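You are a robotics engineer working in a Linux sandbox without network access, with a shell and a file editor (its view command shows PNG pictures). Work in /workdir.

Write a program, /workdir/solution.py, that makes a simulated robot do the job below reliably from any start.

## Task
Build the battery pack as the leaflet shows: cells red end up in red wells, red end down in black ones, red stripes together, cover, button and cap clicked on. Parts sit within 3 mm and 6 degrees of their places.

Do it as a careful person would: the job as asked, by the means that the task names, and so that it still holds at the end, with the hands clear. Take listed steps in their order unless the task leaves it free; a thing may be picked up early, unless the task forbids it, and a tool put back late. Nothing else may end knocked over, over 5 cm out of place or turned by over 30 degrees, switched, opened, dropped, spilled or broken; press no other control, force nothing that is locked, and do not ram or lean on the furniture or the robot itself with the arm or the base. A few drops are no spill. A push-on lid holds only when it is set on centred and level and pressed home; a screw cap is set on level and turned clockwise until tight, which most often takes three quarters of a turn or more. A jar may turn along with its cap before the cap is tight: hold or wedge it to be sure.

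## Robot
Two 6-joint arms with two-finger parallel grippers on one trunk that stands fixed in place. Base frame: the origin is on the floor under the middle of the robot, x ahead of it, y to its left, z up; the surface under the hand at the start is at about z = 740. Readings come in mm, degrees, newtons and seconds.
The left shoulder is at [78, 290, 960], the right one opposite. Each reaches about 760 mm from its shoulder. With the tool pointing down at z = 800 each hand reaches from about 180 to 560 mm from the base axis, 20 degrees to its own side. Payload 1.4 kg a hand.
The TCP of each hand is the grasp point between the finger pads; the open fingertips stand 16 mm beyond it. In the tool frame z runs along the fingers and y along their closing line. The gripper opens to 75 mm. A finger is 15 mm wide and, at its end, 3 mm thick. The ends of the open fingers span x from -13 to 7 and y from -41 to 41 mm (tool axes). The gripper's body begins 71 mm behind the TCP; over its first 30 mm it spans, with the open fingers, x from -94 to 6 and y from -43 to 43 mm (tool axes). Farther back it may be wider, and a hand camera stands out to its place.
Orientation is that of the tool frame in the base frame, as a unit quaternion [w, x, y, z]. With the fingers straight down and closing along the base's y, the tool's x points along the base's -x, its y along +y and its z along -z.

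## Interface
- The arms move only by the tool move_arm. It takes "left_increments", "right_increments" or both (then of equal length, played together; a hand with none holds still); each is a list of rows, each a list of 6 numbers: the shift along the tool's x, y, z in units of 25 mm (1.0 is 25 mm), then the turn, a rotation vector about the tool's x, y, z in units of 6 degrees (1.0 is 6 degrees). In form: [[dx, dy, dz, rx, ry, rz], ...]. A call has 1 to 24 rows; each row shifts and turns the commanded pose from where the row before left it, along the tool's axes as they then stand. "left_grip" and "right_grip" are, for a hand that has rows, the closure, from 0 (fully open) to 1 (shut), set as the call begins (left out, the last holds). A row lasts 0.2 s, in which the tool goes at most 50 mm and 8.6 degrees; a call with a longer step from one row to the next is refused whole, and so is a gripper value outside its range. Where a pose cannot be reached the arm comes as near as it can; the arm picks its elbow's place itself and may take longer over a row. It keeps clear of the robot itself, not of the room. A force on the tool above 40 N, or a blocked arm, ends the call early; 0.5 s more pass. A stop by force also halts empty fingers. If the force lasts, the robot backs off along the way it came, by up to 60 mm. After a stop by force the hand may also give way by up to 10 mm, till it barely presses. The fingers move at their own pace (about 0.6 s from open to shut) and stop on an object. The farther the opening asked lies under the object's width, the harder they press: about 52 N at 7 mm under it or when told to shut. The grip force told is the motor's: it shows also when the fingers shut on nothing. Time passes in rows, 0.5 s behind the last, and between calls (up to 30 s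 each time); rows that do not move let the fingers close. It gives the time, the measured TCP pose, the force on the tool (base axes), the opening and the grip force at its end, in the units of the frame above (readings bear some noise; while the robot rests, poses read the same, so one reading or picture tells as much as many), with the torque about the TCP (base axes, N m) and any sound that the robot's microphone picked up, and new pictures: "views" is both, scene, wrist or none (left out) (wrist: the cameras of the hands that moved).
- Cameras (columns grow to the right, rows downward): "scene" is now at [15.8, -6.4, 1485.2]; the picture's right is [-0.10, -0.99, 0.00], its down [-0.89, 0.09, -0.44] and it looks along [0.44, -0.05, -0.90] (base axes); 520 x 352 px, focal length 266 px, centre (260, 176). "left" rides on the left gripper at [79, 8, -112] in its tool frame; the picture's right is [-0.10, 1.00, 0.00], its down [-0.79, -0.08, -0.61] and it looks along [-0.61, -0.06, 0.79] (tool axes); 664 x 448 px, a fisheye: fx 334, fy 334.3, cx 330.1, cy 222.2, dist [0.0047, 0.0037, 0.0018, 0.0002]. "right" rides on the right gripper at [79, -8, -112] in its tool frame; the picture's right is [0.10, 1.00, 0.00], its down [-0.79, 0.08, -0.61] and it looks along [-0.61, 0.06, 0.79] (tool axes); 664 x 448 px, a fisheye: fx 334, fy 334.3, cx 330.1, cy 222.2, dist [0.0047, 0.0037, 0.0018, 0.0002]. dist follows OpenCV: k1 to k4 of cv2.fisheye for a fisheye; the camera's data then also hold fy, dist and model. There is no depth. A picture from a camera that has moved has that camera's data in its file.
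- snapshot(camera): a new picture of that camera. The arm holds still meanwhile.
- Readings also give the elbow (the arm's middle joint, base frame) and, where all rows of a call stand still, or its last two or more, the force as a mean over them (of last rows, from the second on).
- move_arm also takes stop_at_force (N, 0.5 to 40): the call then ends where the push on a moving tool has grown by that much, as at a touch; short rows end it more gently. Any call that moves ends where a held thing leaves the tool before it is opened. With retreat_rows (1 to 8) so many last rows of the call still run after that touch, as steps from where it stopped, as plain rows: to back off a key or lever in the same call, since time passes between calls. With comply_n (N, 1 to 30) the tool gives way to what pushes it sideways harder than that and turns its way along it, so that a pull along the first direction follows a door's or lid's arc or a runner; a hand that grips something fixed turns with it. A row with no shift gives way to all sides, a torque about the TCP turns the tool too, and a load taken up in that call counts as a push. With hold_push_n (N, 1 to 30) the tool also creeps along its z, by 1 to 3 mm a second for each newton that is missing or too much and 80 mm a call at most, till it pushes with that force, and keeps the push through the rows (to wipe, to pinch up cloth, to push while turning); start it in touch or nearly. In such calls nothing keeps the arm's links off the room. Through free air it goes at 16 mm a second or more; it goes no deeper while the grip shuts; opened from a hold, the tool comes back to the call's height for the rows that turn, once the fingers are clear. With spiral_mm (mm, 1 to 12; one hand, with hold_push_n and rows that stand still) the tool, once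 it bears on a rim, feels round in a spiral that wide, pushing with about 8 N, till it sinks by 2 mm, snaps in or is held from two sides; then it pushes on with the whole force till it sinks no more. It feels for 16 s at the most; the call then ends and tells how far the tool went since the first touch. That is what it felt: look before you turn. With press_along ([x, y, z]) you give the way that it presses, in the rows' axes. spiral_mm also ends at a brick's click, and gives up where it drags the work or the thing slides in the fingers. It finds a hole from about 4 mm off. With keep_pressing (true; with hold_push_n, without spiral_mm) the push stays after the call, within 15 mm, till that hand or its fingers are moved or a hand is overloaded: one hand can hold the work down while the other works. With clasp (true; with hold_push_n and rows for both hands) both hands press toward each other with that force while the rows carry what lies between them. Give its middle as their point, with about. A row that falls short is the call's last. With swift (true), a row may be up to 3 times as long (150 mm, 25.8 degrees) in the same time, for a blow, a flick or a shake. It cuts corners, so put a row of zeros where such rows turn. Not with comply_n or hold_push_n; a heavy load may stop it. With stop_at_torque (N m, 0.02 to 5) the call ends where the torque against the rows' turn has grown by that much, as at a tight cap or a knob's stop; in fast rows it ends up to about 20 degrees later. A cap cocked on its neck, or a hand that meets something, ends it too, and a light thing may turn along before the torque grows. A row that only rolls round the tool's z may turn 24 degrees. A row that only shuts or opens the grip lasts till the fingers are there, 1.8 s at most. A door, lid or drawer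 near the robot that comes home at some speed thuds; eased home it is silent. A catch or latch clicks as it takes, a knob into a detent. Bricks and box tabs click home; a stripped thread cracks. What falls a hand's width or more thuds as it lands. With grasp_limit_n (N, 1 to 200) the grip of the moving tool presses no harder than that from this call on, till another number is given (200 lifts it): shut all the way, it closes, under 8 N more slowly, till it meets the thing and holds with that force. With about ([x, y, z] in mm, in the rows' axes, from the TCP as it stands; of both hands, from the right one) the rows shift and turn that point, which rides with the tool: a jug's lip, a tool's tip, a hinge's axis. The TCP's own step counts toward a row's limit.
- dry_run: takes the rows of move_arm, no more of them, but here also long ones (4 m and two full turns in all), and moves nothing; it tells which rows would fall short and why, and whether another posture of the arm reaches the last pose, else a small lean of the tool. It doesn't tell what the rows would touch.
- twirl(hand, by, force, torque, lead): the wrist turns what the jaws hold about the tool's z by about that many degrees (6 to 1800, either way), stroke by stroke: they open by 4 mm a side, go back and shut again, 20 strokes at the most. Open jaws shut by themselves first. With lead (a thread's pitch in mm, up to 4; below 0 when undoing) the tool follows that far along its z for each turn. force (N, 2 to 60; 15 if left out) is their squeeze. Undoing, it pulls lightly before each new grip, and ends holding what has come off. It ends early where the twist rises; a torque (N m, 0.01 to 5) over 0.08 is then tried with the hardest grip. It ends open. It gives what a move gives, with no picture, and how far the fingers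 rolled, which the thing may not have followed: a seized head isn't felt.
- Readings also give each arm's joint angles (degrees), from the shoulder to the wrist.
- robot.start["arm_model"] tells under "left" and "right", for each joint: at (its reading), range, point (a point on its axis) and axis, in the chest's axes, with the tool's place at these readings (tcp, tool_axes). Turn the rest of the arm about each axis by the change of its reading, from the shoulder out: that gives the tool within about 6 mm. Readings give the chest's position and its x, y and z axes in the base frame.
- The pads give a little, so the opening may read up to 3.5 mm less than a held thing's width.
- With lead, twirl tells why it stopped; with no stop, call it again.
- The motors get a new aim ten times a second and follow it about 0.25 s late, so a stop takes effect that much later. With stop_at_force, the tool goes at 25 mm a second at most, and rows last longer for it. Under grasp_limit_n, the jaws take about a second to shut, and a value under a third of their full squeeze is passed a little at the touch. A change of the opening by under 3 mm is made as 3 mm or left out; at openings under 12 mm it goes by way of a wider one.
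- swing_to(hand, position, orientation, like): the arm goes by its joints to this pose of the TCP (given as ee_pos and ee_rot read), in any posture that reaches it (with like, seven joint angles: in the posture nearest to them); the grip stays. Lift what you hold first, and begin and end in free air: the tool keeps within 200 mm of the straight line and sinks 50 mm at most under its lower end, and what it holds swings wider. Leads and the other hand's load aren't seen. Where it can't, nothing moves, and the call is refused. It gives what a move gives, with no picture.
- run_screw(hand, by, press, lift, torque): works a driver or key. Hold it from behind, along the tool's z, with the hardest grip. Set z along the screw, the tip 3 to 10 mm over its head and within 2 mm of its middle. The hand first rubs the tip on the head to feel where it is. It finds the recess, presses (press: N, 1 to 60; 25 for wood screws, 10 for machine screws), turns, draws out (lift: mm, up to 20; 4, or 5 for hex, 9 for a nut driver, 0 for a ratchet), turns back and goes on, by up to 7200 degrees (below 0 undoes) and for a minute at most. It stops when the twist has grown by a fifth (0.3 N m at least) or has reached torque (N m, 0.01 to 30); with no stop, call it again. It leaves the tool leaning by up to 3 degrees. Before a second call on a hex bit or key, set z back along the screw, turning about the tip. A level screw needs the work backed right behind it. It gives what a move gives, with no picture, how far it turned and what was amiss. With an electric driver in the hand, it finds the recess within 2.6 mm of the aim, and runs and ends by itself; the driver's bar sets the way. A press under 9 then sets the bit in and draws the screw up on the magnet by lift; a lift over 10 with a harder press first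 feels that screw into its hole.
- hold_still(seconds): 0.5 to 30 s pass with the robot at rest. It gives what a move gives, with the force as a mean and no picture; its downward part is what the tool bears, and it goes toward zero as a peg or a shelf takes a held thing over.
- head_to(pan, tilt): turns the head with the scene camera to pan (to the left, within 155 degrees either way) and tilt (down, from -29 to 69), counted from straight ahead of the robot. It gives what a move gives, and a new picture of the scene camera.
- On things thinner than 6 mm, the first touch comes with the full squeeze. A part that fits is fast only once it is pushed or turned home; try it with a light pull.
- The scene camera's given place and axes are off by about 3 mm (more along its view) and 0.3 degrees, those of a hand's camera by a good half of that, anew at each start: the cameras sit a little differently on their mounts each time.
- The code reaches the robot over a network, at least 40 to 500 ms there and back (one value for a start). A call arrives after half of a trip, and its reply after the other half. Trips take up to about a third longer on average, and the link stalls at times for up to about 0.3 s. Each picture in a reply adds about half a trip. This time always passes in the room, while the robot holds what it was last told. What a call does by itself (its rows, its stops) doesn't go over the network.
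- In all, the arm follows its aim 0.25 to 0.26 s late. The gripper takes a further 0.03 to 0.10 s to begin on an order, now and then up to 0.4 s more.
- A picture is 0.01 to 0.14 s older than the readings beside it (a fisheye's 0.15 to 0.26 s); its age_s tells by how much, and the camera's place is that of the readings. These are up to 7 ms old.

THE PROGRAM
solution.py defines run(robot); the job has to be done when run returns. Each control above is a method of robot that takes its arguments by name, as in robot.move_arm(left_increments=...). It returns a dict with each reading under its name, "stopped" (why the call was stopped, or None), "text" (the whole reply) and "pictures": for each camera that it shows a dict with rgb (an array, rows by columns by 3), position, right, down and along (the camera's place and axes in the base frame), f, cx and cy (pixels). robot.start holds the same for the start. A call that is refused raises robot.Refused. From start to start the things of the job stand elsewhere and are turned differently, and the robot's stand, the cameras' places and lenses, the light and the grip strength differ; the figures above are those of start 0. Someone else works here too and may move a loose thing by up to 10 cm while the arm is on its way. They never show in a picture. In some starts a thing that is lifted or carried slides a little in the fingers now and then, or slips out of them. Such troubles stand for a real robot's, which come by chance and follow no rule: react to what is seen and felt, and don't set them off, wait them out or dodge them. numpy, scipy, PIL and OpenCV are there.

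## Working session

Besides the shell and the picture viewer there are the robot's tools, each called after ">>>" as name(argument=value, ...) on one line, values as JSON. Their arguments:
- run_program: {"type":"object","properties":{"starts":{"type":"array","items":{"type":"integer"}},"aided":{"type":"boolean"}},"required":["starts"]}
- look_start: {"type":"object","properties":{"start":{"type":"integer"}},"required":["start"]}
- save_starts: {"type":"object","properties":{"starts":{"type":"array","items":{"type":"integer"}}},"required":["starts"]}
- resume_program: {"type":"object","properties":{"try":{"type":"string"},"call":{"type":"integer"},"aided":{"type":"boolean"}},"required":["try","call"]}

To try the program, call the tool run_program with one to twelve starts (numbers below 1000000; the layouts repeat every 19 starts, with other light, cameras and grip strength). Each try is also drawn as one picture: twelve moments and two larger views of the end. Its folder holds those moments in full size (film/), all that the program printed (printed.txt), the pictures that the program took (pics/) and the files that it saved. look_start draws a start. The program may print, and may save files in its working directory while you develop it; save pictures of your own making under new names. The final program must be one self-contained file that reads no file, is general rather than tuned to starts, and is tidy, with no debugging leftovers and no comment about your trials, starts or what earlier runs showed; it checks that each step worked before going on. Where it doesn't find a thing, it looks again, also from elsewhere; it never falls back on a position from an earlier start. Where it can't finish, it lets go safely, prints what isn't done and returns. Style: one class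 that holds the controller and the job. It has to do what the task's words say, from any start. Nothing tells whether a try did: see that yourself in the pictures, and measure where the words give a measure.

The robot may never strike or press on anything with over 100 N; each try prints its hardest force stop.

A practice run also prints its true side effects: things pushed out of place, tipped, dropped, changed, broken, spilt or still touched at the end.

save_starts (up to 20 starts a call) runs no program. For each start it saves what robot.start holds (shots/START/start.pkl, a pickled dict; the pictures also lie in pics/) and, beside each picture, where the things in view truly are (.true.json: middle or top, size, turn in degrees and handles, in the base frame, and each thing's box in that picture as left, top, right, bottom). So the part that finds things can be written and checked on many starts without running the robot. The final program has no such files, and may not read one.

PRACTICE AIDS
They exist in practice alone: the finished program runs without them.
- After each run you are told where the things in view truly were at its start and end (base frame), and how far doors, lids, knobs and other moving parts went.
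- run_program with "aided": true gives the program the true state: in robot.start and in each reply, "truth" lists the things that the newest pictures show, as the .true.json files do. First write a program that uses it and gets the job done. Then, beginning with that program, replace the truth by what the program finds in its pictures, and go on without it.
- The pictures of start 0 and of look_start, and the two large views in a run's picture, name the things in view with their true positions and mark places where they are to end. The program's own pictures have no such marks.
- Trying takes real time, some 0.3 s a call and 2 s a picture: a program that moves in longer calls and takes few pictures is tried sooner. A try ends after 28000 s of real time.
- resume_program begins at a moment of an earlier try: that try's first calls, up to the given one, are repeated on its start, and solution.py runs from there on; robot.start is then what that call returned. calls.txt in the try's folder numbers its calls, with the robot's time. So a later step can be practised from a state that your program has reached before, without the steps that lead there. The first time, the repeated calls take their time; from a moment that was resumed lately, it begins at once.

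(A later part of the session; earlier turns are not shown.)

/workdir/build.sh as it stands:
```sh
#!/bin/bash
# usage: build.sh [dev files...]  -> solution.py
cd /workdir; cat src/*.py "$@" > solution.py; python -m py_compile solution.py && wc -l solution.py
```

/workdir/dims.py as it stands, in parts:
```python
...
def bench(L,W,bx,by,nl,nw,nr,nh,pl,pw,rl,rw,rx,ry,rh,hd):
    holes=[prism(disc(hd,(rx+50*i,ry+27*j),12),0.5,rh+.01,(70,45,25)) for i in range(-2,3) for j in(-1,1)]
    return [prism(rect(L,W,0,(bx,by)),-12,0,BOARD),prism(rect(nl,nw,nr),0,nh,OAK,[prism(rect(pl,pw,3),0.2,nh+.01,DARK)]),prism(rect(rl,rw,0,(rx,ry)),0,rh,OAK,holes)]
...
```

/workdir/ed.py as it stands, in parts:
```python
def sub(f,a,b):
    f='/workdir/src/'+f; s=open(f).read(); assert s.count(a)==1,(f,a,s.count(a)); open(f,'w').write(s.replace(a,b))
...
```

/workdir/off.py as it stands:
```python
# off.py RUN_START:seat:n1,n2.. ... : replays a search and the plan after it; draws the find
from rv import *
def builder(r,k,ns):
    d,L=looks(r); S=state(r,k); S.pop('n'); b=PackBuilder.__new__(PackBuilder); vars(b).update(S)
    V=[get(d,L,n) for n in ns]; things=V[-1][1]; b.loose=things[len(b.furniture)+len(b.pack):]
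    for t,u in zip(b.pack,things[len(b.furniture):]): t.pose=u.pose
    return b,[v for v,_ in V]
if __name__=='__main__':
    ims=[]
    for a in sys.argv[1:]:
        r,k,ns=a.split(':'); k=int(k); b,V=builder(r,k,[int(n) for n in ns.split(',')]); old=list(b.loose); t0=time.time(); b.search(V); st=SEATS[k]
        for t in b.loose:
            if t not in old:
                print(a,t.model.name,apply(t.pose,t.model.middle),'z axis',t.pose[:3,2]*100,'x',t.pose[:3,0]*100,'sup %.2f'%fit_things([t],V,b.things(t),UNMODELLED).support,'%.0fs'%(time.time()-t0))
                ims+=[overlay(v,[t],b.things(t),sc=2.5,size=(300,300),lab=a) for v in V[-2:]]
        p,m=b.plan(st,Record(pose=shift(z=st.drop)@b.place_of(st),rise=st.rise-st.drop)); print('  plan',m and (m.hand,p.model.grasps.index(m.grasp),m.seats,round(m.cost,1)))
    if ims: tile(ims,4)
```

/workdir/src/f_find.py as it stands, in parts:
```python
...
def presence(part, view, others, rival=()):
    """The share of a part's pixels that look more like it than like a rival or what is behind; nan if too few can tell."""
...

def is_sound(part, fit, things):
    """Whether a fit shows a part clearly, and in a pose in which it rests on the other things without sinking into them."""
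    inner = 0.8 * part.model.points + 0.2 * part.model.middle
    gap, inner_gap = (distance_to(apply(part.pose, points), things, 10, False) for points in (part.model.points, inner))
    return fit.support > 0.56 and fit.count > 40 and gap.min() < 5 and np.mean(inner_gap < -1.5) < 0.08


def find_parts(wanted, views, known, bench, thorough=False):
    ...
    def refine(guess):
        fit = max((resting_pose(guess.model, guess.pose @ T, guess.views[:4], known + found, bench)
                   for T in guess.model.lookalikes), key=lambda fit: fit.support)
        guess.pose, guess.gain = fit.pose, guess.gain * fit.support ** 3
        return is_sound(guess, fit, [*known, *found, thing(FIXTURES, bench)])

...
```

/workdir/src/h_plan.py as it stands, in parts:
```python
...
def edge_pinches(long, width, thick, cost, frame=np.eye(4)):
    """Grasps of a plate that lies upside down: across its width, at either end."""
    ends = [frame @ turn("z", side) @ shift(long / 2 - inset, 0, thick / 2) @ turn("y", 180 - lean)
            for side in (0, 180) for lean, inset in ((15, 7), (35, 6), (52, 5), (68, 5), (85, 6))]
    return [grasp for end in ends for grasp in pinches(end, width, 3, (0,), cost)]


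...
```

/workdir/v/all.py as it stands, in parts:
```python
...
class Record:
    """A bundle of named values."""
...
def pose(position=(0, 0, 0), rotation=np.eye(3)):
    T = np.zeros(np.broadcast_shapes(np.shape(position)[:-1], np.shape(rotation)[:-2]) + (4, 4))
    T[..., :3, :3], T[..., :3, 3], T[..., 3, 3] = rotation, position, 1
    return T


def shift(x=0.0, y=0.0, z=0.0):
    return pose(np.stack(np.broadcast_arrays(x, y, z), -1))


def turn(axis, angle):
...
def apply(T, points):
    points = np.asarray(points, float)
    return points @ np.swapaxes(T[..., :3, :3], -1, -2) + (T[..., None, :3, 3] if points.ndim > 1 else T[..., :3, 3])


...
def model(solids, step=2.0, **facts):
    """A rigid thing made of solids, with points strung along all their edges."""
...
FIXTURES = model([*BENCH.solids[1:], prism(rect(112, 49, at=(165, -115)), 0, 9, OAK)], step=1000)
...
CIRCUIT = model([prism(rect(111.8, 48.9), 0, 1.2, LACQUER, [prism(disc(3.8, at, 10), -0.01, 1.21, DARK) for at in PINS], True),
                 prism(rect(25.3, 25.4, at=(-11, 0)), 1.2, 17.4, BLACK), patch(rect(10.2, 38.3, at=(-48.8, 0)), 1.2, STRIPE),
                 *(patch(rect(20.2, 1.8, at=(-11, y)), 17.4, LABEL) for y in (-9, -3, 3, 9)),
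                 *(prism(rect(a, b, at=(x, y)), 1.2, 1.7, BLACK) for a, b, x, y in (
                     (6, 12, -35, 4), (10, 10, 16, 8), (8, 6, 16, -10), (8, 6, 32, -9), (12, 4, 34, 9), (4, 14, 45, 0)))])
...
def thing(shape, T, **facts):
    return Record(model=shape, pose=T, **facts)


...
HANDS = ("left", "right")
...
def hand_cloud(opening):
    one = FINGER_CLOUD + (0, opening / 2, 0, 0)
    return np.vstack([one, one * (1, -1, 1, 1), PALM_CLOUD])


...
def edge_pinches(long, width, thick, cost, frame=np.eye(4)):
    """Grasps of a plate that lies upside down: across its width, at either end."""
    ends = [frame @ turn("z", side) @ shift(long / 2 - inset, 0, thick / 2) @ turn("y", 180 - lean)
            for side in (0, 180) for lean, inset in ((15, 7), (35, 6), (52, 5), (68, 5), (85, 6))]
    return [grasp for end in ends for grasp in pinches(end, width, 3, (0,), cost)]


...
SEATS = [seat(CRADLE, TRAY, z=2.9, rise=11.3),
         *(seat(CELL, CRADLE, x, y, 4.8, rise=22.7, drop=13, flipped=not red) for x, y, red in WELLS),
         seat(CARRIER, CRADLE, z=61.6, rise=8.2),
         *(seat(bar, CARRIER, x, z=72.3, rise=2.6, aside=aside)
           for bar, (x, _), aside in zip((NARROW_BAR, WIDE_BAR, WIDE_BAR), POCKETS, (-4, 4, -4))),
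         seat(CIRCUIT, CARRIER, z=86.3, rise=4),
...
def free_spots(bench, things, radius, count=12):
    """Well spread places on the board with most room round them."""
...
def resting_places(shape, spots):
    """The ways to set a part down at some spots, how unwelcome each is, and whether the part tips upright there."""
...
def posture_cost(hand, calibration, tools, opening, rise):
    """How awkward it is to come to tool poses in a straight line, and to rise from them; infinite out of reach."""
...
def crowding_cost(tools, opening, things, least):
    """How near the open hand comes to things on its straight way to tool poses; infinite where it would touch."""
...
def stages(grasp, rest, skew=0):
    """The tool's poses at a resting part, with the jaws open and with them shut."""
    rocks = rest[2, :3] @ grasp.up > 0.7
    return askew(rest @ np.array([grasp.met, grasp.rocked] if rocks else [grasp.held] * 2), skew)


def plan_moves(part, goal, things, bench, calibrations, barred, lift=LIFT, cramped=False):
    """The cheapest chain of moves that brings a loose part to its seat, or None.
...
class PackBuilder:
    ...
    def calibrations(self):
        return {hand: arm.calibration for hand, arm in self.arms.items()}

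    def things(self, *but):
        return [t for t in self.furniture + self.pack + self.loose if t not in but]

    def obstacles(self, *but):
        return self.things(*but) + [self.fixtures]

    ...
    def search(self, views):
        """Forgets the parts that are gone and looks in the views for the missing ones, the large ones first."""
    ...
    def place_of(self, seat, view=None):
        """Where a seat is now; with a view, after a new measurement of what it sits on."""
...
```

```bash
cd /workdir && cat src/d_vision.py src/e_arm.py src/g_paths.py
```

```text
# ---------------------------------------------------------------- pictures

def make_view(picture, camera_pose=None):
    """A picture with its lens and camera pose; x of that pose is right, y down, z ahead."""
    given = Rotation.from_matrix(np.array([picture["right"], picture["down"], picture["along"]]).T)
    given = pose(picture["position"], given.as_matrix())
    fisheye = picture.get("model") == "fisheye"
    return Record(rgb=np.asarray(picture["rgb"], np.uint8), given=given,
                  pose=given if camera_pose is None else camera_pose, gain=np.ones(3, np.float32),
                  focal=np.array([picture["f"], picture.get("fy", picture["f"])]),
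                  centre=np.array([picture["cx"], picture["cy"]]) - PIXEL_OFFSET[fisheye],
                  dist=np.array(picture["dist"]) if fisheye else None, blockers=[])


PIXEL_OFFSET = {True: 0.0, False: 0.5}


def lens_factor(view, theta):
    k, t2 = view.dist, theta * theta
    return 1 + t2 * (k[0] + t2 * (k[1] + t2 * (k[2] + t2 * k[3])))


def project(view, points):
    p = (points - view.pose[:3, 3]) @ view.pose[:3, :3]
    if view.dist is None:
        scale = 1 / np.maximum(p[..., 2], 1.0)
    else:
        r = np.hypot(p[..., 0], p[..., 1]) + 1e-9
        theta = np.arctan2(r, p[..., 2])
        scale = theta * lens_factor(view, np.minimum(theta, 1.5)) / r
    return p[..., :2] * scale[..., None] * view.focal + view.centre


def rays_through(view, pixels):
    p = (pixels - view.centre) / view.focal
    if view.dist is None:
        return unit(np.c_[p, np.ones(len(p))]) @ view.pose[:3, :3].T
    theta = r = np.hypot(p[:, 0], p[:, 1]) + 1e-9
    for _ in range(4):
        theta = r / lens_factor(view, theta)
    return np.c_[p * (np.sin(theta) / r)[:, None], np.cos(theta)] @ view.pose[:3, :3].T


def in_picture(view, pixels, border=3):
    height, width = view.rgb.shape[:2]
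    inside = ((pixels > border) & (pixels < [width - 1 - border, height - 1 - border])).all(-1)
    return inside & (np.linalg.norm(pixels - view.centre, axis=-1) < 1.06 * view.focal[0]
                     if view.dist is not None else True)


def sample(image, pixels):
    """The image's values at pixels given as an array of two axes."""
    pixels = pixels.astype(np.float32)
    return cv2.remap(image, pixels[..., 0], pixels[..., 1], cv2.INTER_LINEAR, borderMode=cv2.BORDER_REPLICATE)


def smoothed(view, sigma):
    return cv2.GaussianBlur(view.rgb.astype(np.float32), (0, 0), sigma) * view.gain


def expected_edges(view, targets, others, most=900):
    """The edges of the targets that this view should show, with the change of colour across each."""
    eye, parts = view.pose[:3, 3], []
    for index, thing in enumerate(targets):
        m = thing.model
        facing = np.einsum("nij,nj->ni", m.normals, unit(apply(inv(thing.pose), eye) - m.points)) > 0
        sharp = (m.normals[:, 0] * m.normals[:, 1]).sum(1) < 0.7
        k = np.flatnonzero((facing[:, 0] != facing[:, 1]) & (sharp | ~m.hollow) | sharp & (facing[:, 0] | m.hollow))
        parts.append((apply(thing.pose, m.points[k]), m.tangents[k] @ thing.pose[:3, :3].T, np.full(len(k), index), sharp[k]))
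    points, tangents, owner, sharp = (np.concatenate(c) for c in zip(*parts))
    pixels = project(view, points)
    along = project(view, points + 0.1 * tangents) - pixels
    along_share = np.linalg.norm(along, axis=1) * np.linalg.norm(points - eye, axis=1) / (0.1 * view.focal[0])
    k = np.flatnonzero(in_picture(view, pixels) & (along_share > 0.2))
    if len(k) > 3 * most:
        k = np.sort(np.random.default_rng(0).choice(k, 3 * most, replace=False))
    points, pixels, owner, sharp, across = points[k], pixels[k], owner[k], sharp[k], unit(along[k])[:, ::-1] * [1, -1]
    things = [*targets, *others, *view.blockers]
    offsets = np.array([-1.5, -0.1, 0.1, 1.5])[:, None, None]
    hit = cast(things, eye, rays_through(view, (pixels + offsets * across).reshape(-1, 2)), len(targets))
    depth, met, colour = hit.depth.reshape(4, -1), hit.thing.reshape(4, -1), hit.colour.reshape(4, -1, 3)
    gap = depth - np.linalg.norm(points - eye, axis=1)
    own = ((met[1:3] == owner) & (abs(gap[1:3]) < np.where(sharp, 1, 5) + depth[1:3].clip(0, 2000) / 250)).any(0)
    free = ((met == owner) | (gap > -4)).all(0)
    change, shiny = colour[3] - colour[0], hit.shiny.reshape(4, -1)[[0, 3]].any(0)
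    contrast = np.linalg.norm(change, axis=1) / (np.linalg.norm(colour[3] + colour[0], axis=1) / 2 + 60)
    is_edge = np.linalg.norm(colour[2] - colour[1], axis=1) > 0.4 * np.linalg.norm(change, axis=1)
    k = np.flatnonzero(own & free & is_edge & (contrast > 0.09))
    return Record(points=points[k], pixels=pixels[k], across=across[k], change=unit(change[k]), shiny=shiny[k],
                  contrast=contrast[k], view=view)


def edge_motion(edges, pivot):
    """How the edges' pixels move with a twist of their things about the pivot."""
    view, arm = edges.view, edges.points - pivot
    by_shift = np.stack([project(view, edges.points + 0.01 * e) - edges.pixels for e in np.eye(3)], -1) / 0.01
    return np.concatenate([by_shift, np.radians(np.cross(arm[:, None], by_shift))], -1)


def edge_strength(edges, slope, brightness):
    """How well colour slopes, one row for each edge point, agree with the expected change."""
    size = np.linalg.norm(slope, axis=-1)
    agreed = np.maximum(np.einsum("nkc,nc->nk", slope, edges.change), 0.25 * size)
    return np.where(edges.shiny[:, None], size, agreed) / (brightness + 60)


def edge_candidates(edges, reach):
    """The three likeliest places of each edge point along its normal: offsets and weights."""
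    steps = np.arange(-reach - 1, reach + 1.1, 0.5)
    image, along = smoothed(edges.view, 0.6), edges.across[:, None, ::-1] * [1, -1]
    line = edges.pixels[:, None] + steps[:, None] * edges.across[:, None]
    profile = sum(sample(image, line + s * along) for s in (-1, 0, 1)) / 3
    slope = (profile[:, 3:] - profile[:, :-3]) / 1.5
    score = edge_strength(edges, slope, np.linalg.norm(profile[:, 3:] + profile[:, :-3], axis=-1) / 2)
    raw = np.linalg.norm(slope, axis=-1)
    raw = np.where(edges.shiny[:, None], raw, np.maximum(np.einsum("nkc,nc->nk", slope, edges.change), 0.25 * raw))
    before, here, after = raw[:, :-2], raw[:, 1:-1], raw[:, 2:]
    peak = np.where((here > before) & (here >= after), score[:, 1:-1], 0)
    fine = 0.25 * (before - after) / np.minimum(before - 2 * here + after, -1e-6)
    best = np.argsort(-peak, 1)[:, :3]
    offset = np.take_along_axis(steps[2:-3] + 0.25 + fine, best, 1)
    strength = np.take_along_axis(peak, best, 1)
    usual = 0.012 + 0.06 * np.minimum(edges.contrast, 1)[:, None]
    return offset, strength ** 2 / (strength ** 2 + usual ** 2)


def rough_twist(all_edges, motions, centre, cov, rounds=4, count=700):
    """The twist, drawn from the given spread, that lays most edges on slopes of their pictures."""
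    rng, root = np.random.default_rng(0), np.linalg.cholesky(cov + 1e-9 * np.eye(6))
    best, width = np.zeros(6), 1.0
    wobble = np.sqrt(np.mean(np.concatenate([((m @ root) ** 2).sum((1, 2)) for m in motions])))
    for _ in range(rounds):
        draws = best + width * rng.standard_normal((count, 6)) * (np.arange(count) > 0)[:, None]
        score = -0.01 * (draws ** 2).sum(1) * sum(min(len(m), 250) for m in motions) / 6
        sigma = float(np.clip(wobble * width / 6, 1.0, 4.0))
        for edges, motion in zip(all_edges, motions):
            k = np.unique(np.linspace(0, len(motion) - 1, 250).astype(int))
            image = smoothed(edges.view, sigma)
            at = edges.pixels[k, None] + np.einsum("nij,kj->nki", motion[k], centre + draws @ root.T)
            a, b = (sample(image, at + s * sigma * edges.across[k, None]) for s in (-1, 1))
            strength = edge_strength(Record(change=edges.change[k], shiny=edges.shiny[k]), b - a,
                                     np.linalg.norm(a + b, axis=-1) / 2)
            score += (strength / (strength + 0.04 + 0.25 * edges.contrast[k, None])).sum(0)
        best, width = draws[score.argmax()], width * 0.45
    return centre + root @ best


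def fit_twist(find_edges, start, cov, sign=1, search=False, reaches=(5, 3)):
    """Refines a pose by edges. find_edges(pose) lists the edges expected in each view at that pose.

    sign is 1 for the pose of a thing and -1 for that of the camera. The result tells the pose, what the
    edges alone know of it (information), its covariance and the share of edge points that were met.
    """
    T, prior = start, np.linalg.inv(cov)
    fit = Record(pose=T, information=np.zeros((6, 6)), cov=cov, support=0.0, count=0)
    for reach in ((None,) if search else ()) + tuple(reaches):
        all_edges = [e for e in find_edges(T) if len(e.points) > 2]
        if not all_edges:
            return fit
        motions = [sign * edge_motion(e, T[:3, 3]) for e in all_edges]
        home = twist_between(T, start)
        if reach is None:
            T = moved(T, rough_twist(all_edges, motions, home, cov))
            continue
        J = np.concatenate([np.einsum("nij,ni->nj", m, e.across) for e, m in zip(all_edges, motions)])
        offset, weight = (np.concatenate(c) for c in zip(*[edge_candidates(e, reach) for e in all_edges]))
        trust = np.concatenate([np.full(len(m), min(1, 60 / len(m)) / 0.5 ** 2) for m in motions])
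        step = np.zeros(6)
        for sigma in np.geomspace(reach / 1.6, 0.7, 8):
            share = weight * np.exp(-0.5 * ((offset - (J @ step)[:, None]) / sigma) ** 2)
            total = share.sum(1)
            share = share / (total + 0.05)[:, None] * weight * trust[:, None]
            information = (J * share.sum(1)[:, None]).T @ J
            step = np.linalg.solve(information + prior, J.T @ (share * offset).sum(1) + prior @ home)
        T = moved(T, step)
        met = (weight * (abs(offset - (J @ step)[:, None]) < 1.2)).max(1)
        fit = Record(pose=T, information=information, cov=np.linalg.inv(information + prior),
                     support=float(met.mean()), count=len(met))
    return fit


def fit_things(things, views, others, cov, search=False, reaches=(5, 3)):
    """The pose of a thing, and of any that move with it, from views whose cameras are known."""
    middle = things[0].pose @ pose(things[0].model.middle)

    def find_edges(T):
        trial = [thing(t.model, T @ inv(middle) @ t.pose) for t in things]
        return [expected_edges(v, trial, others) for v in views]

    fit = fit_twist(find_edges, middle, cov, 1, search, reaches)
    fit.pose = fit.pose @ pose(-things[0].model.middle)
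    return fit


def from_elsewhere(view, T):
    """The view with another guess of its camera's pose. What blocks the view rides with the camera."""
    blockers = [thing(b.model, T @ inv(view.pose) @ b.pose) for b in view.blockers]
    return Record(**{**vars(view), "pose": T, "blockers": blockers})


def fit_camera(view, marks, others, cov, search=False, reaches=(5, 3)):
    """The pose of a camera from things whose poses are known."""
    return fit_twist(lambda T: [expected_edges(from_elsewhere(view, T), marks, others)], view.pose, cov, -1, search, reaches)


# ---------------------------------------------------------------- the arms

HANDS = ("left", "right")
SIDE = {"left": 1, "right": -1}
JOINT_RANGE = np.array([[-148, 173], [-88, 118], [24, 175], [-88, 88], [2, 178], [-118, 118]], float)
STIFFNESS = np.array([80.0, 80, 80, 10, 10, 10])  # N m for each radian by which a joint trails its command
FRICTION = np.array([0.17, 0.42, 0.3, 0.3, 0.18, 0.22])  # degrees by which a moving joint trails
LINK_LOADS = ((1.3, (0, 0, 132)), (1.0, (-30, 0, 122)), (0.45, (0, 0, 37)), (0.35, (0, 0, 25)), (0.7, (9, 0, 76)))
SHOULDER, UPPER_ARM, FOREARM, WRIST, TOOL_OFFSET = (60, 300, 960), 264, (-60, 0, 245), 74, (44, 0, 166)
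POINTING_DOWN = turn("y", 180)

# What a calibration holds: a twist of the shoulder, joint offsets, the sag of joints 2 to 5 for each N m,
# and a twist of the tool; with the values and the sigmas that are assumed before anything is measured.
UNCALIBRATED = np.r_[0, 0, -4, 0, -1, 0, np.zeros(6), 0.1, 0.1, 0.5, 0.5, np.zeros(6)]
CALIBRATION_SIGMA = np.r_[10, 5, 5, 0.5, 0.8, 0.1, [1.6] * 6, 0.08, 0.08, 0.4, 0.4, [0.6] * 3, [0.15] * 3]


def joint_frames(hand, q):
    """The frames of the six joints and of the tool."""
    s, q = SIDE[hand], np.moveaxis(np.asarray(q, float), -1, 0)
    links = (pose(np.multiply(SHOULDER, (1, s, 1))) @ turn("z", -s * q[0]), shift(20) @ turn("y", q[1]),
             shift(z=UPPER_ARM) @ turn("y", q[2]), pose(FOREARM) @ turn("y", q[3]),
             shift(z=WRIST) @ turn("x", -s * (q[4] - 90)), turn("z", -s * q[5]), pose(TOOL_OFFSET))
    frames = [links[0]]
    for link in links[1:]:
        frames.append(frames[-1] @ link)
    return frames


def tool_at(hand, q):
    return joint_frames(hand, q)[-1]


def joints_for(hand, T):
    """The joint angles that put the tool at T; beyond the reach the elbow's angle falls out of its range."""
    s, R = SIDE[hand], T[..., :3, :3]
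    w = T[..., :3, 3] - R @ TOOL_OFFSET - np.multiply(SHOULDER, (1, s, 1))
    swivel = heading(w)
    M = turn("z", -swivel)[..., :3, :3] @ R
    pitch = np.arctan2(M[..., 0, 2], M[..., 2, 2]) % (2 * np.pi)
    r, z = length(w[..., :2]) - 20 - WRIST * np.sin(pitch), w[..., 2] - WRIST * np.cos(pitch)
    fore = np.hypot(FOREARM[0], FOREARM[2])
    bend = np.arccos(np.clip((r * r + z * z - UPPER_ARM ** 2 - fore ** 2) / (2 * UPPER_ARM * fore), -1, 1))
    lift = np.arctan2(r, z) - np.arctan2(fore * np.sin(bend), UPPER_ARM + fore * np.cos(bend))
    elbow = bend + np.arctan2(-FOREARM[0], FOREARM[2])
    return np.degrees(np.stack([np.radians(-s * swivel), lift, elbow, pitch - lift - elbow,
                                np.pi / 2 + s * np.arcsin(np.clip(M[..., 1, 2], -1, 1)),
                                -s * np.arctan2(M[..., 1, 0], M[..., 1, 1])], -1))


def range_left(q):
    return np.minimum(q - JOINT_RANGE[:, 0], JOINT_RANGE[:, 1] - q).min(-1)


def torques(hand, frames, point, force, joints=6):
    """What a force at a point asks of the first so many joints."""
    axes = zip((2, 1, 1, 1, 0, 2), (-SIDE[hand], 1, 1, 1, -SIDE[hand], -SIDE[hand]))
    return np.stack([(j < joints) * sign * (np.cross(point - F[..., :3, 3], force) * F[..., :3, axis]).sum(-1) / 1000
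                     for j, (F, (axis, sign)) in enumerate(zip(frames, axes))], -1)


def joint_error(hand, calibration, true_q):
    frames = joint_frames(hand, true_q)
    load = sum(torques(hand, frames, apply(frames[j], centre), -9.81 * mass * UP, j + 1)
               for j, (mass, centre) in enumerate(LINK_LOADS, 1))
    return calibration[6:12] + np.r_[0, calibration[12:16], 0] * load


def shoulder_error(hand, calibration):
    shoulder = pose(np.multiply(SHOULDER, (1, SIDE[hand], 1)))
    return moved(shoulder, calibration[:6]) @ inv(shoulder)


def true_tool(hand, calibration, q):
    """Where the tool truly is when the joints read q."""
    true_q = q + joint_error(hand, calibration, q + joint_error(hand, calibration, q))
    return shoulder_error(hand, calibration) @ tool_at(hand, true_q) @ moved(np.eye(4), calibration[16:])


def readings_for(hand, calibration, T):
    """What the joints read when the tool truly is at T."""
    true_q = joints_for(hand, inv(shoulder_error(hand, calibration)) @ T @ inv(moved(np.eye(4), calibration[16:])))
    return true_q - joint_error(hand, calibration, true_q)


def calibrate(hand, calibration, sightings, mount):
    """Fits a calibration to the camera poses that pictures gave. Returns it and its covariance."""
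    prior = np.diag(CALIBRATION_SIGMA ** -2.0)
    q, seen, weight = (np.array([getattr(s, name) for s in sightings]) for name in ("q", "camera", "weight"))
    for _ in range(2):
        here = true_tool(hand, calibration, q) @ mount
        J, miss = camera_motion(hand, calibration, q, mount), twist_between(here, seen)
        surprise = np.einsum("ni,nij,nj->n", miss, weight, miss)
        weighted = np.swapaxes(J, 1, 2) @ weight / np.maximum(1, surprise / max(20, 3 * np.median(surprise)))[:, None, None]
        cov = np.linalg.inv(prior + (weighted @ J).sum(0))
        calibration = calibration + cov @ (np.einsum("nij,nj->i", weighted, miss) + prior @ (UNCALIBRATED - calibration))
    return calibration, cov


def camera_motion(hand, calibration, q, mount):
    """How the camera's pose changes with each number of the calibration."""
    here = true_tool(hand, calibration, q) @ mount
    return np.stack([twist_between(here, true_tool(hand, calibration + 0.01 * e, q) @ mount) / 0.01
                     for e in np.eye(len(calibration))], -1)


# ---------------------------------------------------------------- room to move

def finger_cloud():
    """Balls (x, y, z, radius) that cover the finger at +y when the jaws are shut."""
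    sections, balls = np.array(FINGER_SECTIONS), []
    for z in (16, 12, 8, 3, -3, -11, -20, -30, -40, -50, -62):
        front, back, thick = (np.interp(-z, -sections[:, 0], sections[:, k]) for k in (1, 2, 3))
        back = min(back, 2 - 0.98 * (16 - z))
        gap = 4 + (16 - z) / 10
        balls += [(x, y, z, (16 - z) / 30) for x in np.linspace(back, front, int((front - back) / gap) + 2)
                  for y in np.linspace(0, thick, int(thick / 12) + 2)]
    return np.array(balls)


FINGER_CLOUD = finger_cloud()
PALM_CLOUD = np.array([(x, y, z, 12) for x in np.linspace(-85, -2, 7) for y in np.linspace(-45, 45, 7) for z in (-73, -92)]
                      + [(x, 0, -140, 18) for x in range(0, 81, 16)]
                      + [(86, y, -121, 32) for y in (-8, 8)]
                      + [(-44, 0, -125, 42), (-44, 0, -170, 48), (-44, 0, -230, 70)], float)
SIGHT_LINE = np.linspace((79, 0, -140, 0), (0, 0, 15, 0), 30)  # from the camera, as it draws near, to the fingertips
BODY_BALLS = ((88, 6, 0, -125, 26), (6, 4, 1, 10, 15), (-10, -2, 1, -20, 34), (-2, 16, 1, -55, 26),
              (-87, 19, 1, -58, 22), (-51, 10, 1, -51, 31))  # x, y, whether it moves with the jaws, z, radius


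def hand_cloud(opening):
    one = FINGER_CLOUD + (0, opening / 2, 0, 0)
    return np.vstack([one, one * (1, -1, 1, 1), PALM_CLOUD])


OUTLINE = ConvexHull(hand_cloud(40)[:, :3] + np.outer(hand_cloud(40)[:, 3], (0, 0, 1))).vertices


def part_cloud(shape, T):
    """Points on a part's edges, for a part that lies at T in the tool frame."""
    points = shape.points[~shape.hollow]
    points = points[np.unique(np.round(points / 7), axis=0, return_index=True)[1]]
    return np.c_[apply(T, points), np.zeros(len(points))]


def distance_to(points, things, most, filled=True):
    """How far points are from the nearest of the things, up to a limit; their hollows may count as filled."""
    gap, low, high = np.full(len(points), float(most)), points.min(0), points.max(0)
    for t in things:
        middle = apply(t.pose, t.model.middle)
        if length(middle - middle.clip(low, high)) > t.model.radius + most:
            continue
        local = apply(inv(t.pose), points)
        near = np.flatnonzero(((local > t.model.low - most) & (local < t.model.high + most)).all(1))
        for solid in t.model.solids if len(near) else ():
            if not solid.painted:
                outside, *in_holes = ((local[near] @ s.normals.T - s.offsets).max(1) for s in (solid, *solid.holes * (not filled)))
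                gap[near] = np.minimum(gap[near], np.max([outside, *np.negative(in_holes)], 0))
    return gap


def clearance(tools, cloud, things, most=40):
    """The room that is left round a cloud of balls, for each of the tool poses."""
    points, gap = apply(tools, cloud[:, :3]), np.empty(np.shape(tools)[:-2] + (len(cloud),))
    for group in (cloud[:, 3] <= 12, cloud[:, 3] > 12):
        if group.any():
            some = points[..., group, :]
            gap[..., group] = distance_to(some.reshape(-1, 3), things, most + cloud[group, 3].max()).reshape(some.shape[:-1])
    return np.minimum((gap - cloud[:, 3]).min(-1), most)


def body_room(hand, q, opening):
    """How far the hand is from where the robot would stop it short of its shelf or of the arm's foot."""
    tool, room = tool_at(hand, q), np.inf
    for x, y, with_jaws, z, radius in BODY_BALLS:
        for side in (-1, 1):
            ball = tool[..., :3, 3] + tool[..., :3, :3] @ (x, 0, z) + side * np.asarray(y + with_jaws * opening / 2)[..., None] * tool[..., :3, 1]
            shelf = length(np.maximum(abs(ball) - (150, 421, 853), 0))
            foot = length(ball[..., :2] - (59, 300 * SIDE[hand])) - 50
            room = np.minimum(room, np.minimum(shelf, foot) - radius)
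    return room


def travelled(tools):
    """The way covered along tool poses; a turn counts as the way of the hand's far corners."""
    twist = twist_between(tools[:-1], tools[1:])
    return np.r_[0, np.cumsum(np.maximum(length(twist[:, :3]), 5.0 * length(twist[:, 3:])) + 1e-6)]


def resampled(values, at, places):
    return np.stack([np.interp(places, at, column) for column in values.T], -1)


def raised(hand, calibration, q, height):
    """Joint angles along a lift by this height: out from under the shelf, and in toward the shoulder where the reach ends."""
    T, way = true_tool(hand, calibration, q), [q]
    inward = unit((np.multiply(SHOULDER, (1, SIDE[hand], 1)) - T[:3, 3]) * (1, 1, 0))
    for up in np.linspace(0, height, int(np.ceil(height / 15)) + 1)[1:]:
        out = np.clip(220 - T[0, 3], 0, up) * (T[2, 3] < 860 and abs(T[1, 3]) < 480)
        options = readings_for(hand, calibration, pose((out, 0, up) + np.outer(np.arange(0, 160, 4), inward)) @ T)
        fine = np.flatnonzero(range_left(options) > min(2, range_left(q)) - 0.01)
        way += [options[fine[0]]] if len(fine) else []
    return way


def swing(hand, first, last, opening):
    """Joint angles from first to last, with the arm reaching out on the way where the hand would meet the robot."""
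    bulge = np.outer(np.sqrt(1 - np.linspace(-1, 1, 16) ** 2), (0, 1, -1, 0, 0, 0))
    ways = np.linspace(first, last, 16) + np.multiply.outer((0, 8, 16, 24, 32), bulge)
    room = np.where(range_left(ways[:, 1:-1]) > 0, body_room(hand, ways[:, 1:-1], opening), -np.inf)
    return ways[np.minimum(room - 15, 0).sum(1).argmax()]


def find_path(hand, calibration, start, goal, cloud, opening, things, lowest, margin=20):
    """Joint angles from start to goal, up, over and down again, as low as leaves room; with the room left."""
    def room_at(q):
        return np.minimum(clearance(true_tool(hand, calibration, q), cloud, things), body_room(hand, q, opening) + margin - 8)

    ends = true_tool(hand, calibration, np.array([start, goal]))
    lows, at_ends = apply(ends, cloud[:, :3])[..., 2].min(1), room_at(np.array([start, goal]))
    lowest = np.clip(lowest, lows.min(), lows.min() + length(ends[1, :2, 3] - ends[0, :2, 3]) / 2)
    best = None
    for level in lowest + np.r_[0, 20:260:25]:
        first, last = (raised(hand, calibration, q, max(0, level - low)) for q, low in zip((start, goal), lows))
        corners = np.array(first[:-1] + list(swing(hand, first[-1], last[-1], opening)) + last[-2::-1])
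        way = travelled(true_tool(hand, calibration, corners))
        places = np.linspace(0, way[-1], int(way[-1] / 9) + 3)
        path = resampled(corners, way, places)
        room = room_at(path)
        under_way = np.maximum([places - max(way[len(first) - 1] - 12, 0), min(way[-len(last)] + 12, way[-1]) - places], 0)
        wanted = np.minimum(margin, (at_ends[:, None] - 1.5 + 0.4 * under_way).min(0))
        found = Record(joints=path, way=places, room=room, lack=(wanted - room).max())
        best = found if best is None or found.lack < best.lack - 1 else best
        if found.lack <= 0:
            break
    return best


def paced(path, fastest=40.0):
    """One set of joint angles for each row: slow at the ends and where room is scarce."""
    step = np.clip(1.2 * path.room, 9, fastest)
    step[[0, -1]] = 7
    step = np.sqrt((step ** 2 + 22 * abs(path.way[:, None] - path.way)).min(1))
    rows = np.r_[0, np.cumsum(np.diff(path.way) * 2 / (step[1:] + step[:-1]))]
    return resampled(path.joints, rows, np.linspace(0, rows[-1], int(np.ceil(rows[-1])) + 1)[1:])


def viewpoints(hand, mount, point, distance):
    """Tool poses from which the hand's camera sees a point clear of the fingers, with their awkwardness."""
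    yaw, lean = (a.ravel() for a in np.meshgrid(np.arange(-100, 101, 20), np.arange(-20, 51, 10)))
    outward = heading(point - np.multiply(SHOULDER, (1, SIDE[hand], 1)))
    seen_at = mount[:3, 3] + distance * np.array([-np.sin(np.radians(16)), 0, np.cos(np.radians(16))])
    tools = pose(point) @ turn("z", outward / 2 + yaw) @ turn("y", -lean) @ POINTING_DOWN @ pose(-seen_at)
    return tools, (yaw / 40) ** 2 + ((lean + 5) / 20) ** 2
```

```bash
cd /workdir && cat rv.py pd.py | head -70; cat dev/sab.py; cat > t5.py <<'E'
from off import *
b,V=builder('25_39',15,[301,303]); b.search(V); st=SEATS[15]
p=[t for t in b.loose if t.model is CIRCUIT][0]
print(p.pose.round(2)); print('bench',b.bench.pose.round(1))
obs=b.obstacles(p)
for k,g in enumerate(CIRCUIT.grasps):
    T=stages(g,p.pose)[0][None]
    low=(apply(T[0],hand_cloud(g.opening)[:,:3])[:,2]-hand_cloud(0)[:,3]).min()
    if low>735: print(k,'low %.1f'%low,[ (h,posture_cost(h,b.arms[h].calibration,T,g.opening,np.array([25.])).round(1)) for h in HANDS],crowding_cost(T,g.opening,obs,1.5).round(1),crowding_cost(T,g.width+8,obs,-1.5).round(1))
spots=free_spots(b.bench.pose,obs,np.hypot(*CIRCUIT.high[:2])); print(np.round(spots))
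places,costs,tips=resting_places(CIRCUIT,spots)
print(len(places),tips.sum())
for k,g in enumerate(CIRCUIT.grasps[28:],28):
    T=np.array([stages(g,P)[0] for P in places[tips]])
    low=(apply(T,hand_cloud(g.opening)[:,:3])[...,2]-hand_cloud(0)[:,3]).min(1)
    print(k,(low>752).sum(),[np.isfinite(posture_cost(h,b.arms[h].calibration,T,g.opening,np.full(len(T),25.))[low>752]).sum() for h in HANDS])
E
python t5.py
```

```text
# viewing a run's looks: rv.py RUN n[:model][,scale] ...
from lib import *
exec(open('/workdir/dev/log.py').read())
from PIL import Image
def stream(f):
    out=[]
    with open(f,'rb') as h:
        while True:
            try: out.append(_U(h).load())
            except EOFError: return out
def rundir(r): return glob.glob(f'/workdir/runs/{r}*' if '_' not in r else f'/workdir/runs/{r.split("_")[0].zfill(3)}_start{r.split("_")[1]}')[0]
def state(r,k): return _U(open(rundir(r)+'/state%d.pkl'%k,'rb')).load()
def looks(r):
    d=rundir(r); L={}
    for l in stream(d+'/looks.pkl'): L[l['n']]=l
    return d,L
def get(d,L,n):
    l=L[n]; v=l['view']; files=[f for f in sorted(glob.glob(d+'/pics/*.png'),key=lambda f:int(f.split('/')[-1].split('_')[0])) if 'scene' not in f and '/000_' not in f]; k=sorted(L).index(n)
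    if isinstance(v.rgb,np.ndarray): return Record(**vars(v)),l['things']
    for f in files[k:]+files[:k][::-1]:
        rgb=np.array(Image.open(f).convert('RGB'))
        if v.rgb is None or int(rgb[::7,::7].sum())==v.rgb: v.rgb=rgb; return Record(**vars(v)),l['things']
if __name__=='__main__':
    d,L=looks(sys.argv[1]); ims=[]; sc=float(_os.environ.get('SC',2.2)); size=(int(_os.environ.get('W',620)),int(_os.environ.get('H',500)))
    for a in sys.argv[2:]:
        n=int(a.rstrip('r')); v,things=get(d,L,n); hand=v.blockers[:3]; held=v.blockers[3:]; v.blockers=hand
        parts=held+[t for t in things if hasattr(t.model,'name') or t.model is TRAY]
        tool=hand[2].pose; at=apply(tool,(0,0,float(_os.environ.get('Z',35))))
        ims.append(overlay(v,[] if a.endswith('r') else parts,[t for t in things if t not in parts],sc=sc,size=size if sc>1 else None,at=at,lab=a))
    tile(ims,min(len(ims),int(_os.environ.get('C',3))))
from fv import *
s=int(sys.argv[1]); name=sys.argv[2]
D=survey_data(s); loose=found(s); b=D['bench']; fur=furn(D)+[thing(FIXTURES,b)]; pack=[]; cal={h:D['arms'][h][0] for h in HANDS}
NAMES={id(v):k for k,v in list(globals().items()) if isinstance(v,Record) and k.isupper()}
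for st in SEATS:
    T=b@st.place; c=[t for t in loose if t.model is st.part]
    part=min(c,key=lambda t:angle_between(t.pose[:3,2],T[:3,2])//45*1000+length(t.pose[:3,3]-T[:3,3])); loose.remove(part)
    if st.part.name.startswith(name) or name.isdigit() and st is SEATS[int(name)]: break
    pack.append(thing(st.part,T))
things=fur+pack+loose; shape=part.model
print('part',part.pose[:3,3],heading(part.pose[:3,0]),part.pose[:3,2], 'bench',apply(inv(b),part.pose[:3,3]))
for h in HANDS:
  for i,g in enumerate(shape.grasps):
    for k,tn in enumerate(shape.turns):
      for sk in shape.skews if g.width<THIN else [0]:
        tool=stages(g,part.pose@tn,sk)[0]
        if tool[2,2]>-0.2 or abs(tool[2,1])>.3: continue
        q=joints_for(h,inv(shoulder_error(h,cal[h]))@tool)-cal[h][6:12]
        st=tool@shift(z=-np.array([0,15,50])); pc=part_cloud(shape,inv(g.held))
        if range_left(q)>0: print(h,i,k,sk,g.width,tool[:3,2],q.round(),'%.1f'%posture_cost(h,cal[h],tool,25),[ (NAMES[id(t.model)], round(float(clearance(st,hand_cloud(g.opening),[t],14).min()))) for t in things if clearance(st,hand_cloud(g.opening),[t],14).min()<4],[NAMES[id(t.model)] for t in things if t.model not in FLOORS and clearance(tool,pc,[t],14)<3])
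def _sabotage(b,robot):
    rng=np.random.default_rng(int(abs(robot.start['left_ee_pos'][0])*10+abs(robot.start['right_ee_pos'][1])*1000))
    todo={int(rng.integers(1,5)),int(rng.integers(5,11)),*(int(k) for k in rng.choice([0,11,12,13,15,16,17,18],3,replace=False))}
    _log('SETB drops at',sorted(todo)); follow=b.follow; work_in=b.work_in
    def dropping(hand,joints,*a,**k):
        b.follow=follow; n=int(rng.integers(3,9)); follow(hand,joints[:n]); w=b.opening(hand)
        _log('SETB DROP at',apply(inv(b.bench.pose)@b.tool(hand)@b.arms[hand].held.in_tool,b.arms[hand].held.model.middle))
        b.set_jaws(hand,w+12); b.lose(hand)
    def work(hand,seat,*a):
        if SEATS.index(seat) in todo: todo.remove(SEATS.index(seat)); b.follow=dropping
        try: return work_in(hand,seat,*a)
        finally: b.follow=follow
    b.work_in=work
def run(robot):
    b=_begin(robot); _sabotage(b,robot)
    try: b.build()
    except Exception: _log(_tb.format_exc()); print(_tb.format_exc()[-600:])
    _report(b)
[[ -0.3  -0.9   0.1 326.3]
 [ -0.9   0.3   0.2 -31.1]
 [ -0.3  -0.   -1.  774.5]
 [  0.    0.    0.    1. ]]
bench [[  0.    1.   -0.  386.2]
 [ -1.    0.   -0.   47.1]
 [ -0.    0.    1.  756.5]
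 [  0.    0.    0.    1. ]]
28 low 753.5 [('left', array([inf])), ('right', array([0.2]))] [inf] [inf]
29 low 753.7 [('left', array([inf])), ('right', array([inf]))] [inf] [inf]
30 low 745.9 [('left', array([inf])), ('right', array([0.6]))] [inf] [inf]
31 low 735.6 [('left', array([inf])), ('right', array([inf]))] [inf] [inf]
38 low 782.6 [('left', array([0.3])), ('right', array([inf]))] [inf] [inf]
39 low 782.6 [('left', array([1.3])), ('right', array([0.1]))] [inf] [inf]
40 low 781.1 [('left', array([0.6])), ('right', array([inf]))] [inf] [inf]
41 low 781.2 [('left', array([1.1])), ('right', array([inf]))] [inf] [inf]
42 low 780.3 [('left', array([1.1])), ('right', array([inf]))] [inf] [inf]
43 low 780.5 [('left', array([1.5])), ('right', array([inf]))] [inf] [inf]
44 low 769.1 [('left', array([1.9])), ('right', array([inf]))] [inf] [inf]
45 low 759.8 [('left', array([2.1])), ('right', array([inf]))] [inf] [inf]
[[ 422. -146.  756.]
 [ 444.  250.  757.]
 [ 265.   21.  757.]
 [ 265.   81.  757.]
 [ 374. -111.  756.]
 [ 374. -183.  756.]
 [ 444.  190.  757.]
 [ 444.  310.  757.]
 [ 338. -243.  756.]
 [ 446.  -86.  757.]
 [ 443.  382.  757.]
 [ 446. -206.  756.]]
1512 864
28 0 [np.int64(0), np.int64(0)]
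29 0 [np.int64(0), np.int64(0)]
30 216 [np.int64(11), np.int64(16)]
31 216 [np.int64(58), np.int64(42)]
32 432 [np.int64(35), np.int64(40)]
33 432 [np.int64(132), np.int64(102)]
34 432 [np.int64(46), np.int64(55)]
35 432 [np.int64(158), np.int64(124)]
36 432 [np.int64(61), np.int64(73)]
37 432 [np.int64(163), np.int64(152)]
38 0 [np.int64(0), np.int64(0)]
39 0 [np.int64(0), np.int64(0)]
40 216 [np.int64(11), np.int64(14)]
41 216 [np.int64(60), np.int64(42)]
42 432 [np.int64(35), np.int64(40)]
43 432 [np.int64(132), np.int64(102)]
44 432 [np.int64(46), np.int64(55)]
45 432 [np.int64(159), np.int64(124)]
46 432 [np.int64(61), np.int64(75)]
47 432 [np.int64(162), np.int64(152)]
```

```bash
cd /workdir && python - <<'E'
from ed import *
sub('h_plan','''    """Grasps of a plate that lies upside down: across its width, at either end."""''','''    """Grasps of a plate that lies upside down: across its width, from its middle to either end."""''')
sub('h_plan','''for side in (0, 180) for lean, inset in ((15, 7), (35, 6), (52, 5), (68, 5), (85, 6))]''','''for side in (0, 180) for lean, inset in ((0, long / 2), (15, long / 3), (15, 7), (35, 6), (52, 5), (68, 5), (85, 6))]''')
E
cat ed.py; ./build.sh; cat > t5.py <<'E'
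from off import *
for a in sys.argv[1:]:
    r,k,ns=a.split(':'); k=int(k); b,V=builder(r,k,[int(n) for n in ns.split(',')]); old=list(b.loose); b.search(V); st=SEATS[k]
    for t in b.loose:
        if t not in old: print(a,t.model.name,apply(t.pose,t.model.middle),[round(presence(t,v,b.things(t)),2) for v in V])
    part=[t for t in b.loose if t.model is st.part]
    for p in part[:1]:
        ms=plan_moves(p,Record(pose=shift(z=st.drop)@b.place_of(st),rise=st.rise-st.drop),b.obstacles(p),b.bench.pose,b.calibrations(),[])
        for m in ms or []: print('   ',m.hand,p.model.grasps.index(m.grasp),m.seats,round(m.cost,1),'tool z',(m.taken@m.grasp.held)[:3,2]*100,'left',m.left[:3,3],m.left[:3,2]*100)
E
python t5.py 25_41:10:197,198 25_39:15:301,303 25_46:15:252,253 25_50:12:235,236 25_44:13:221,222
```

```text
def sub(f,a,b):
    f='/workdir/src/'+f; s=open(f).read(); assert s.count(a)==1,(f,a,s.count(a)); open(f,'w').write(s.replace(a,b))
def cut(f,a,b,new):
    f='/workdir/src/'+f; s=open(f).read(); i=s.index(a); j=s.index(b,i+1) if b else len(s); open(f,'w').write(s[:i]+new+s[j:])
1995 solution.py
25_41:10:197,198 cell [424.8  37.1 806.8] [np.float64(0.96), np.float64(0.88)]
    left 5 True 2.9 tool z [  3.9 -15.6 -98.7] left [424.   38.1 765.7] [  0.   0. 100.]
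25_39:15:301,303 circuit board [327.2 -28.9 766.1] [np.float64(1.0), np.float64(1.0)]
25_46:15:252,253 circuit board [368.7   8.2 854.2] [np.float64(0.94), np.float64(0.83)]
    left 6 True 1.7 tool z [   0.8   -0.5 -100. ] left [384.7  44.7 844.3] [  0.   0. 100.]
25_50:12:235,236 narrow bus bar [345.3 226.6 769.7] [np.float64(0.29), nan]
    left 43 False 42.2 tool z [ 14.7  -7.3 -98.6] left [382.6 -85.4 764.8] [ 49.2 -58.7  64.3]
25_44:13:221,222 wide bus bar [ 504.2 -334.5  749.5] [np.float64(1.0), np.float64(0.99)]
    right 0 True 15.0 tool z [  0.4  70.8 -70.7] left [485.1 105.3 824.4] [  0.   0. 100.]Traceback (most recent call last):
  File "<stdin>", line 2, in <module>
  File "/workdir/ed.py", line 2, in sub
    f='/workdir/src/'+f; s=open(f).read(); assert s.count(a)==1,(f,a,s.count(a)); open(f,'w').write(s.replace(a,b))
                           ~~~~^^^
FileNotFoundError: [Errno 2] No such file or directory: '/workdir/src/h_plan'
```

```bash
cd /workdir && python - <<'E'
from ed import *
sub('h_plan.py','''    """Grasps of a plate that lies upside down: across its width, at either end."""''','''    """Grasps of a plate that lies upside down: across its width, from its middle to either end."""''')
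sub('h_plan.py','''    ends = [frame @ turn("z", side) @ shift(long / 2 - inset, 0, thick / 2) @ turn("y", 180 - lean)
            for side in (0, 180) for lean, inset in ((15, 7), (35, 6), (52, 5), (68, 5), (85, 6))]''','''    ends = [frame @ turn("z", side) @ shift(long / 2 - inset, 0, thick / 2) @ turn("y", 180 - lean) for side in (0, 180)
            for lean, inset in ((0, long / 2), (15, long / 3), (15, 7), (35, 6), (52, 5), (68, 5), (85, 6))]''')
sub('f_find.py','''def is_sound(part, fit, things):
    """Whether a fit shows a part clearly, and in a pose in which it rests on the other things without sinking into them."""
''','''def is_sound(part, fit, views, things):
    """Whether a fit shows a part clearly, and in a pose in which it rests on the other things without sinking into them."""
    if np.mean([share for share in (presence(part, view, things) for view in views) if share >= 0] or 1) < 0.45:
        return False
''')
sub('f_find.py','''return is_sound(guess, fit, [*known, *found, thing(FIXTURES, bench)])''','''return is_sound(guess, fit, guess.views[:3], [*known, *found, thing(FIXTURES, bench)])''')
E
./build.sh; sed -i 's/part\[:1\]/[t for t in part if t not in old]/' t5.py; python t5.py 25_39:15:301,303 25_50:12:235,236 25_44:13:221,222; cat ft.py par.sh
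```

```text
1997 solution.py
25_39:15:301,303 circuit board [327.2 -28.9 766.1] [np.float64(1.0), np.float64(1.0)]
    right 30 False 64.0 tool z [ 17.7  48.  -85.9] left [445.6 -86.4 774. ] [  -0.    0. -100.]
    left 35 False 64.0 tool z [ 53.9  19.6 -81.9] left [ 372.4 -108.4  809. ] [ 47.  -81.4  34.2]
25_44:13:221,222 wide bus bar [ 504.2 -334.5  749.5] [np.float64(1.0), np.float64(0.99)]
    right 25 False 41.5 tool z [ 24.1  32.5 -91.4] left [348.8 115.  768.7] [44.1 76.5 46.9]
from lib import *
import os
NM={'cell cradle':CRADLE,'lithium cell':CELL,'contact carrier':CARRIER,'narrow bus bar':NARROW_BAR,'wide bus bar':WIDE_BAR,'circuit board':CIRCUIT}
def furn(D):
    b=D['bench']; return [thing(BENCH,b),thing(GROUND,b),thing(LEAFLET,D['leaf']),thing(SURROUNDINGS,b),thing(STAND,b),thing(TRAY,b)]
if __name__=='__main__':
  for s in map(int,sys.argv[1:]):
    D=survey_data(s); known=furn(D); found=[]; t0=time.time()
    wanted=[]
    for group in ([COVER,CIRCUIT],[CRADLE]+[CELL]*10,[CARRIER,CAP,BUTTON,NARROW_BAR,WIDE_BAR,WIDE_BAR],[]):
        wanted+=group
        if wanted:
            new=find_parts(wanted,D['V'],known+found,D['bench']); found+=new
            for t in new: del wanted[[w is t.model for w in wanted].index(True)]
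    pickle.dump([(t.model.name,t.pose) for t in found],open(f'v/found{s}.pkl','wb'))
    msg=[]; tr=[t for t in truth(s) if t['name'] in NM]
    for t in tr:
        m=NM[t['name']]; c=apply(D['fix'],t['centre']); o=[f for f in found if f.model is m]
        if not o: msg.append('MISSING '+m.name); continue
        f=min(o,key=lambda f:length(apply(f.pose,m.middle)-c)); e=apply(f.pose,m.middle)-c; tl=angle_between(f.pose[:3,2],UP)
        dy=0 if m is CELL else (heading(f.pose[:3,0])-t['yaw']+90)%(360 if m in(CARRIER,CIRCUIT) else 180)-90
        if length(e)>2.2 or abs(tl-t['tilt'])>2.5 or abs(dy)>3: msg.append(f"{m.name} e{e} tilt {tl:.0f}/{t['tilt']} dyaw {dy:.0f}")
    print(s,len(found),'%.0fs'%(time.time()-t0),' | '.join(msg))
#!/bin/bash
# par.sh script args... : splits the args over two processes
export OMP_NUM_THREADS=1 OPENBLAS_NUM_THREADS=1; s=$1; shift; a=("$@"); h=$(( (${#a[@]}+1)/2 ))
python $s ${a[@]:0:$h} > v/o1.txt 2>&1 & python $s ${a[@]:$h} > v/o2.txt 2>&1; wait; cat v/o1.txt v/o2.txt
```

```bash
cd /workdir && time ./par.sh ft.py $(seq 0 18)
```

```text
0 19 43s wide bus bar e[ 0.7 -2.  -1. ] tilt 0/0 dyaw -0
1 19 49s 
2 19 43s 
3 19 42s 
4 19 40s 
5 19 43s 
6 19 43s 
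7 19 42s 
8 19 38s 
9 19 38s 
10 19 43s 
11 19 45s 
12 19 48s 
13 19 44s 
14 19 42s 
15 19 45s 
16 19 44s 
17 19 39s 
18 19 41s 
real	7m2.003s
user	13m2.699s
sys	0m20.026s
```

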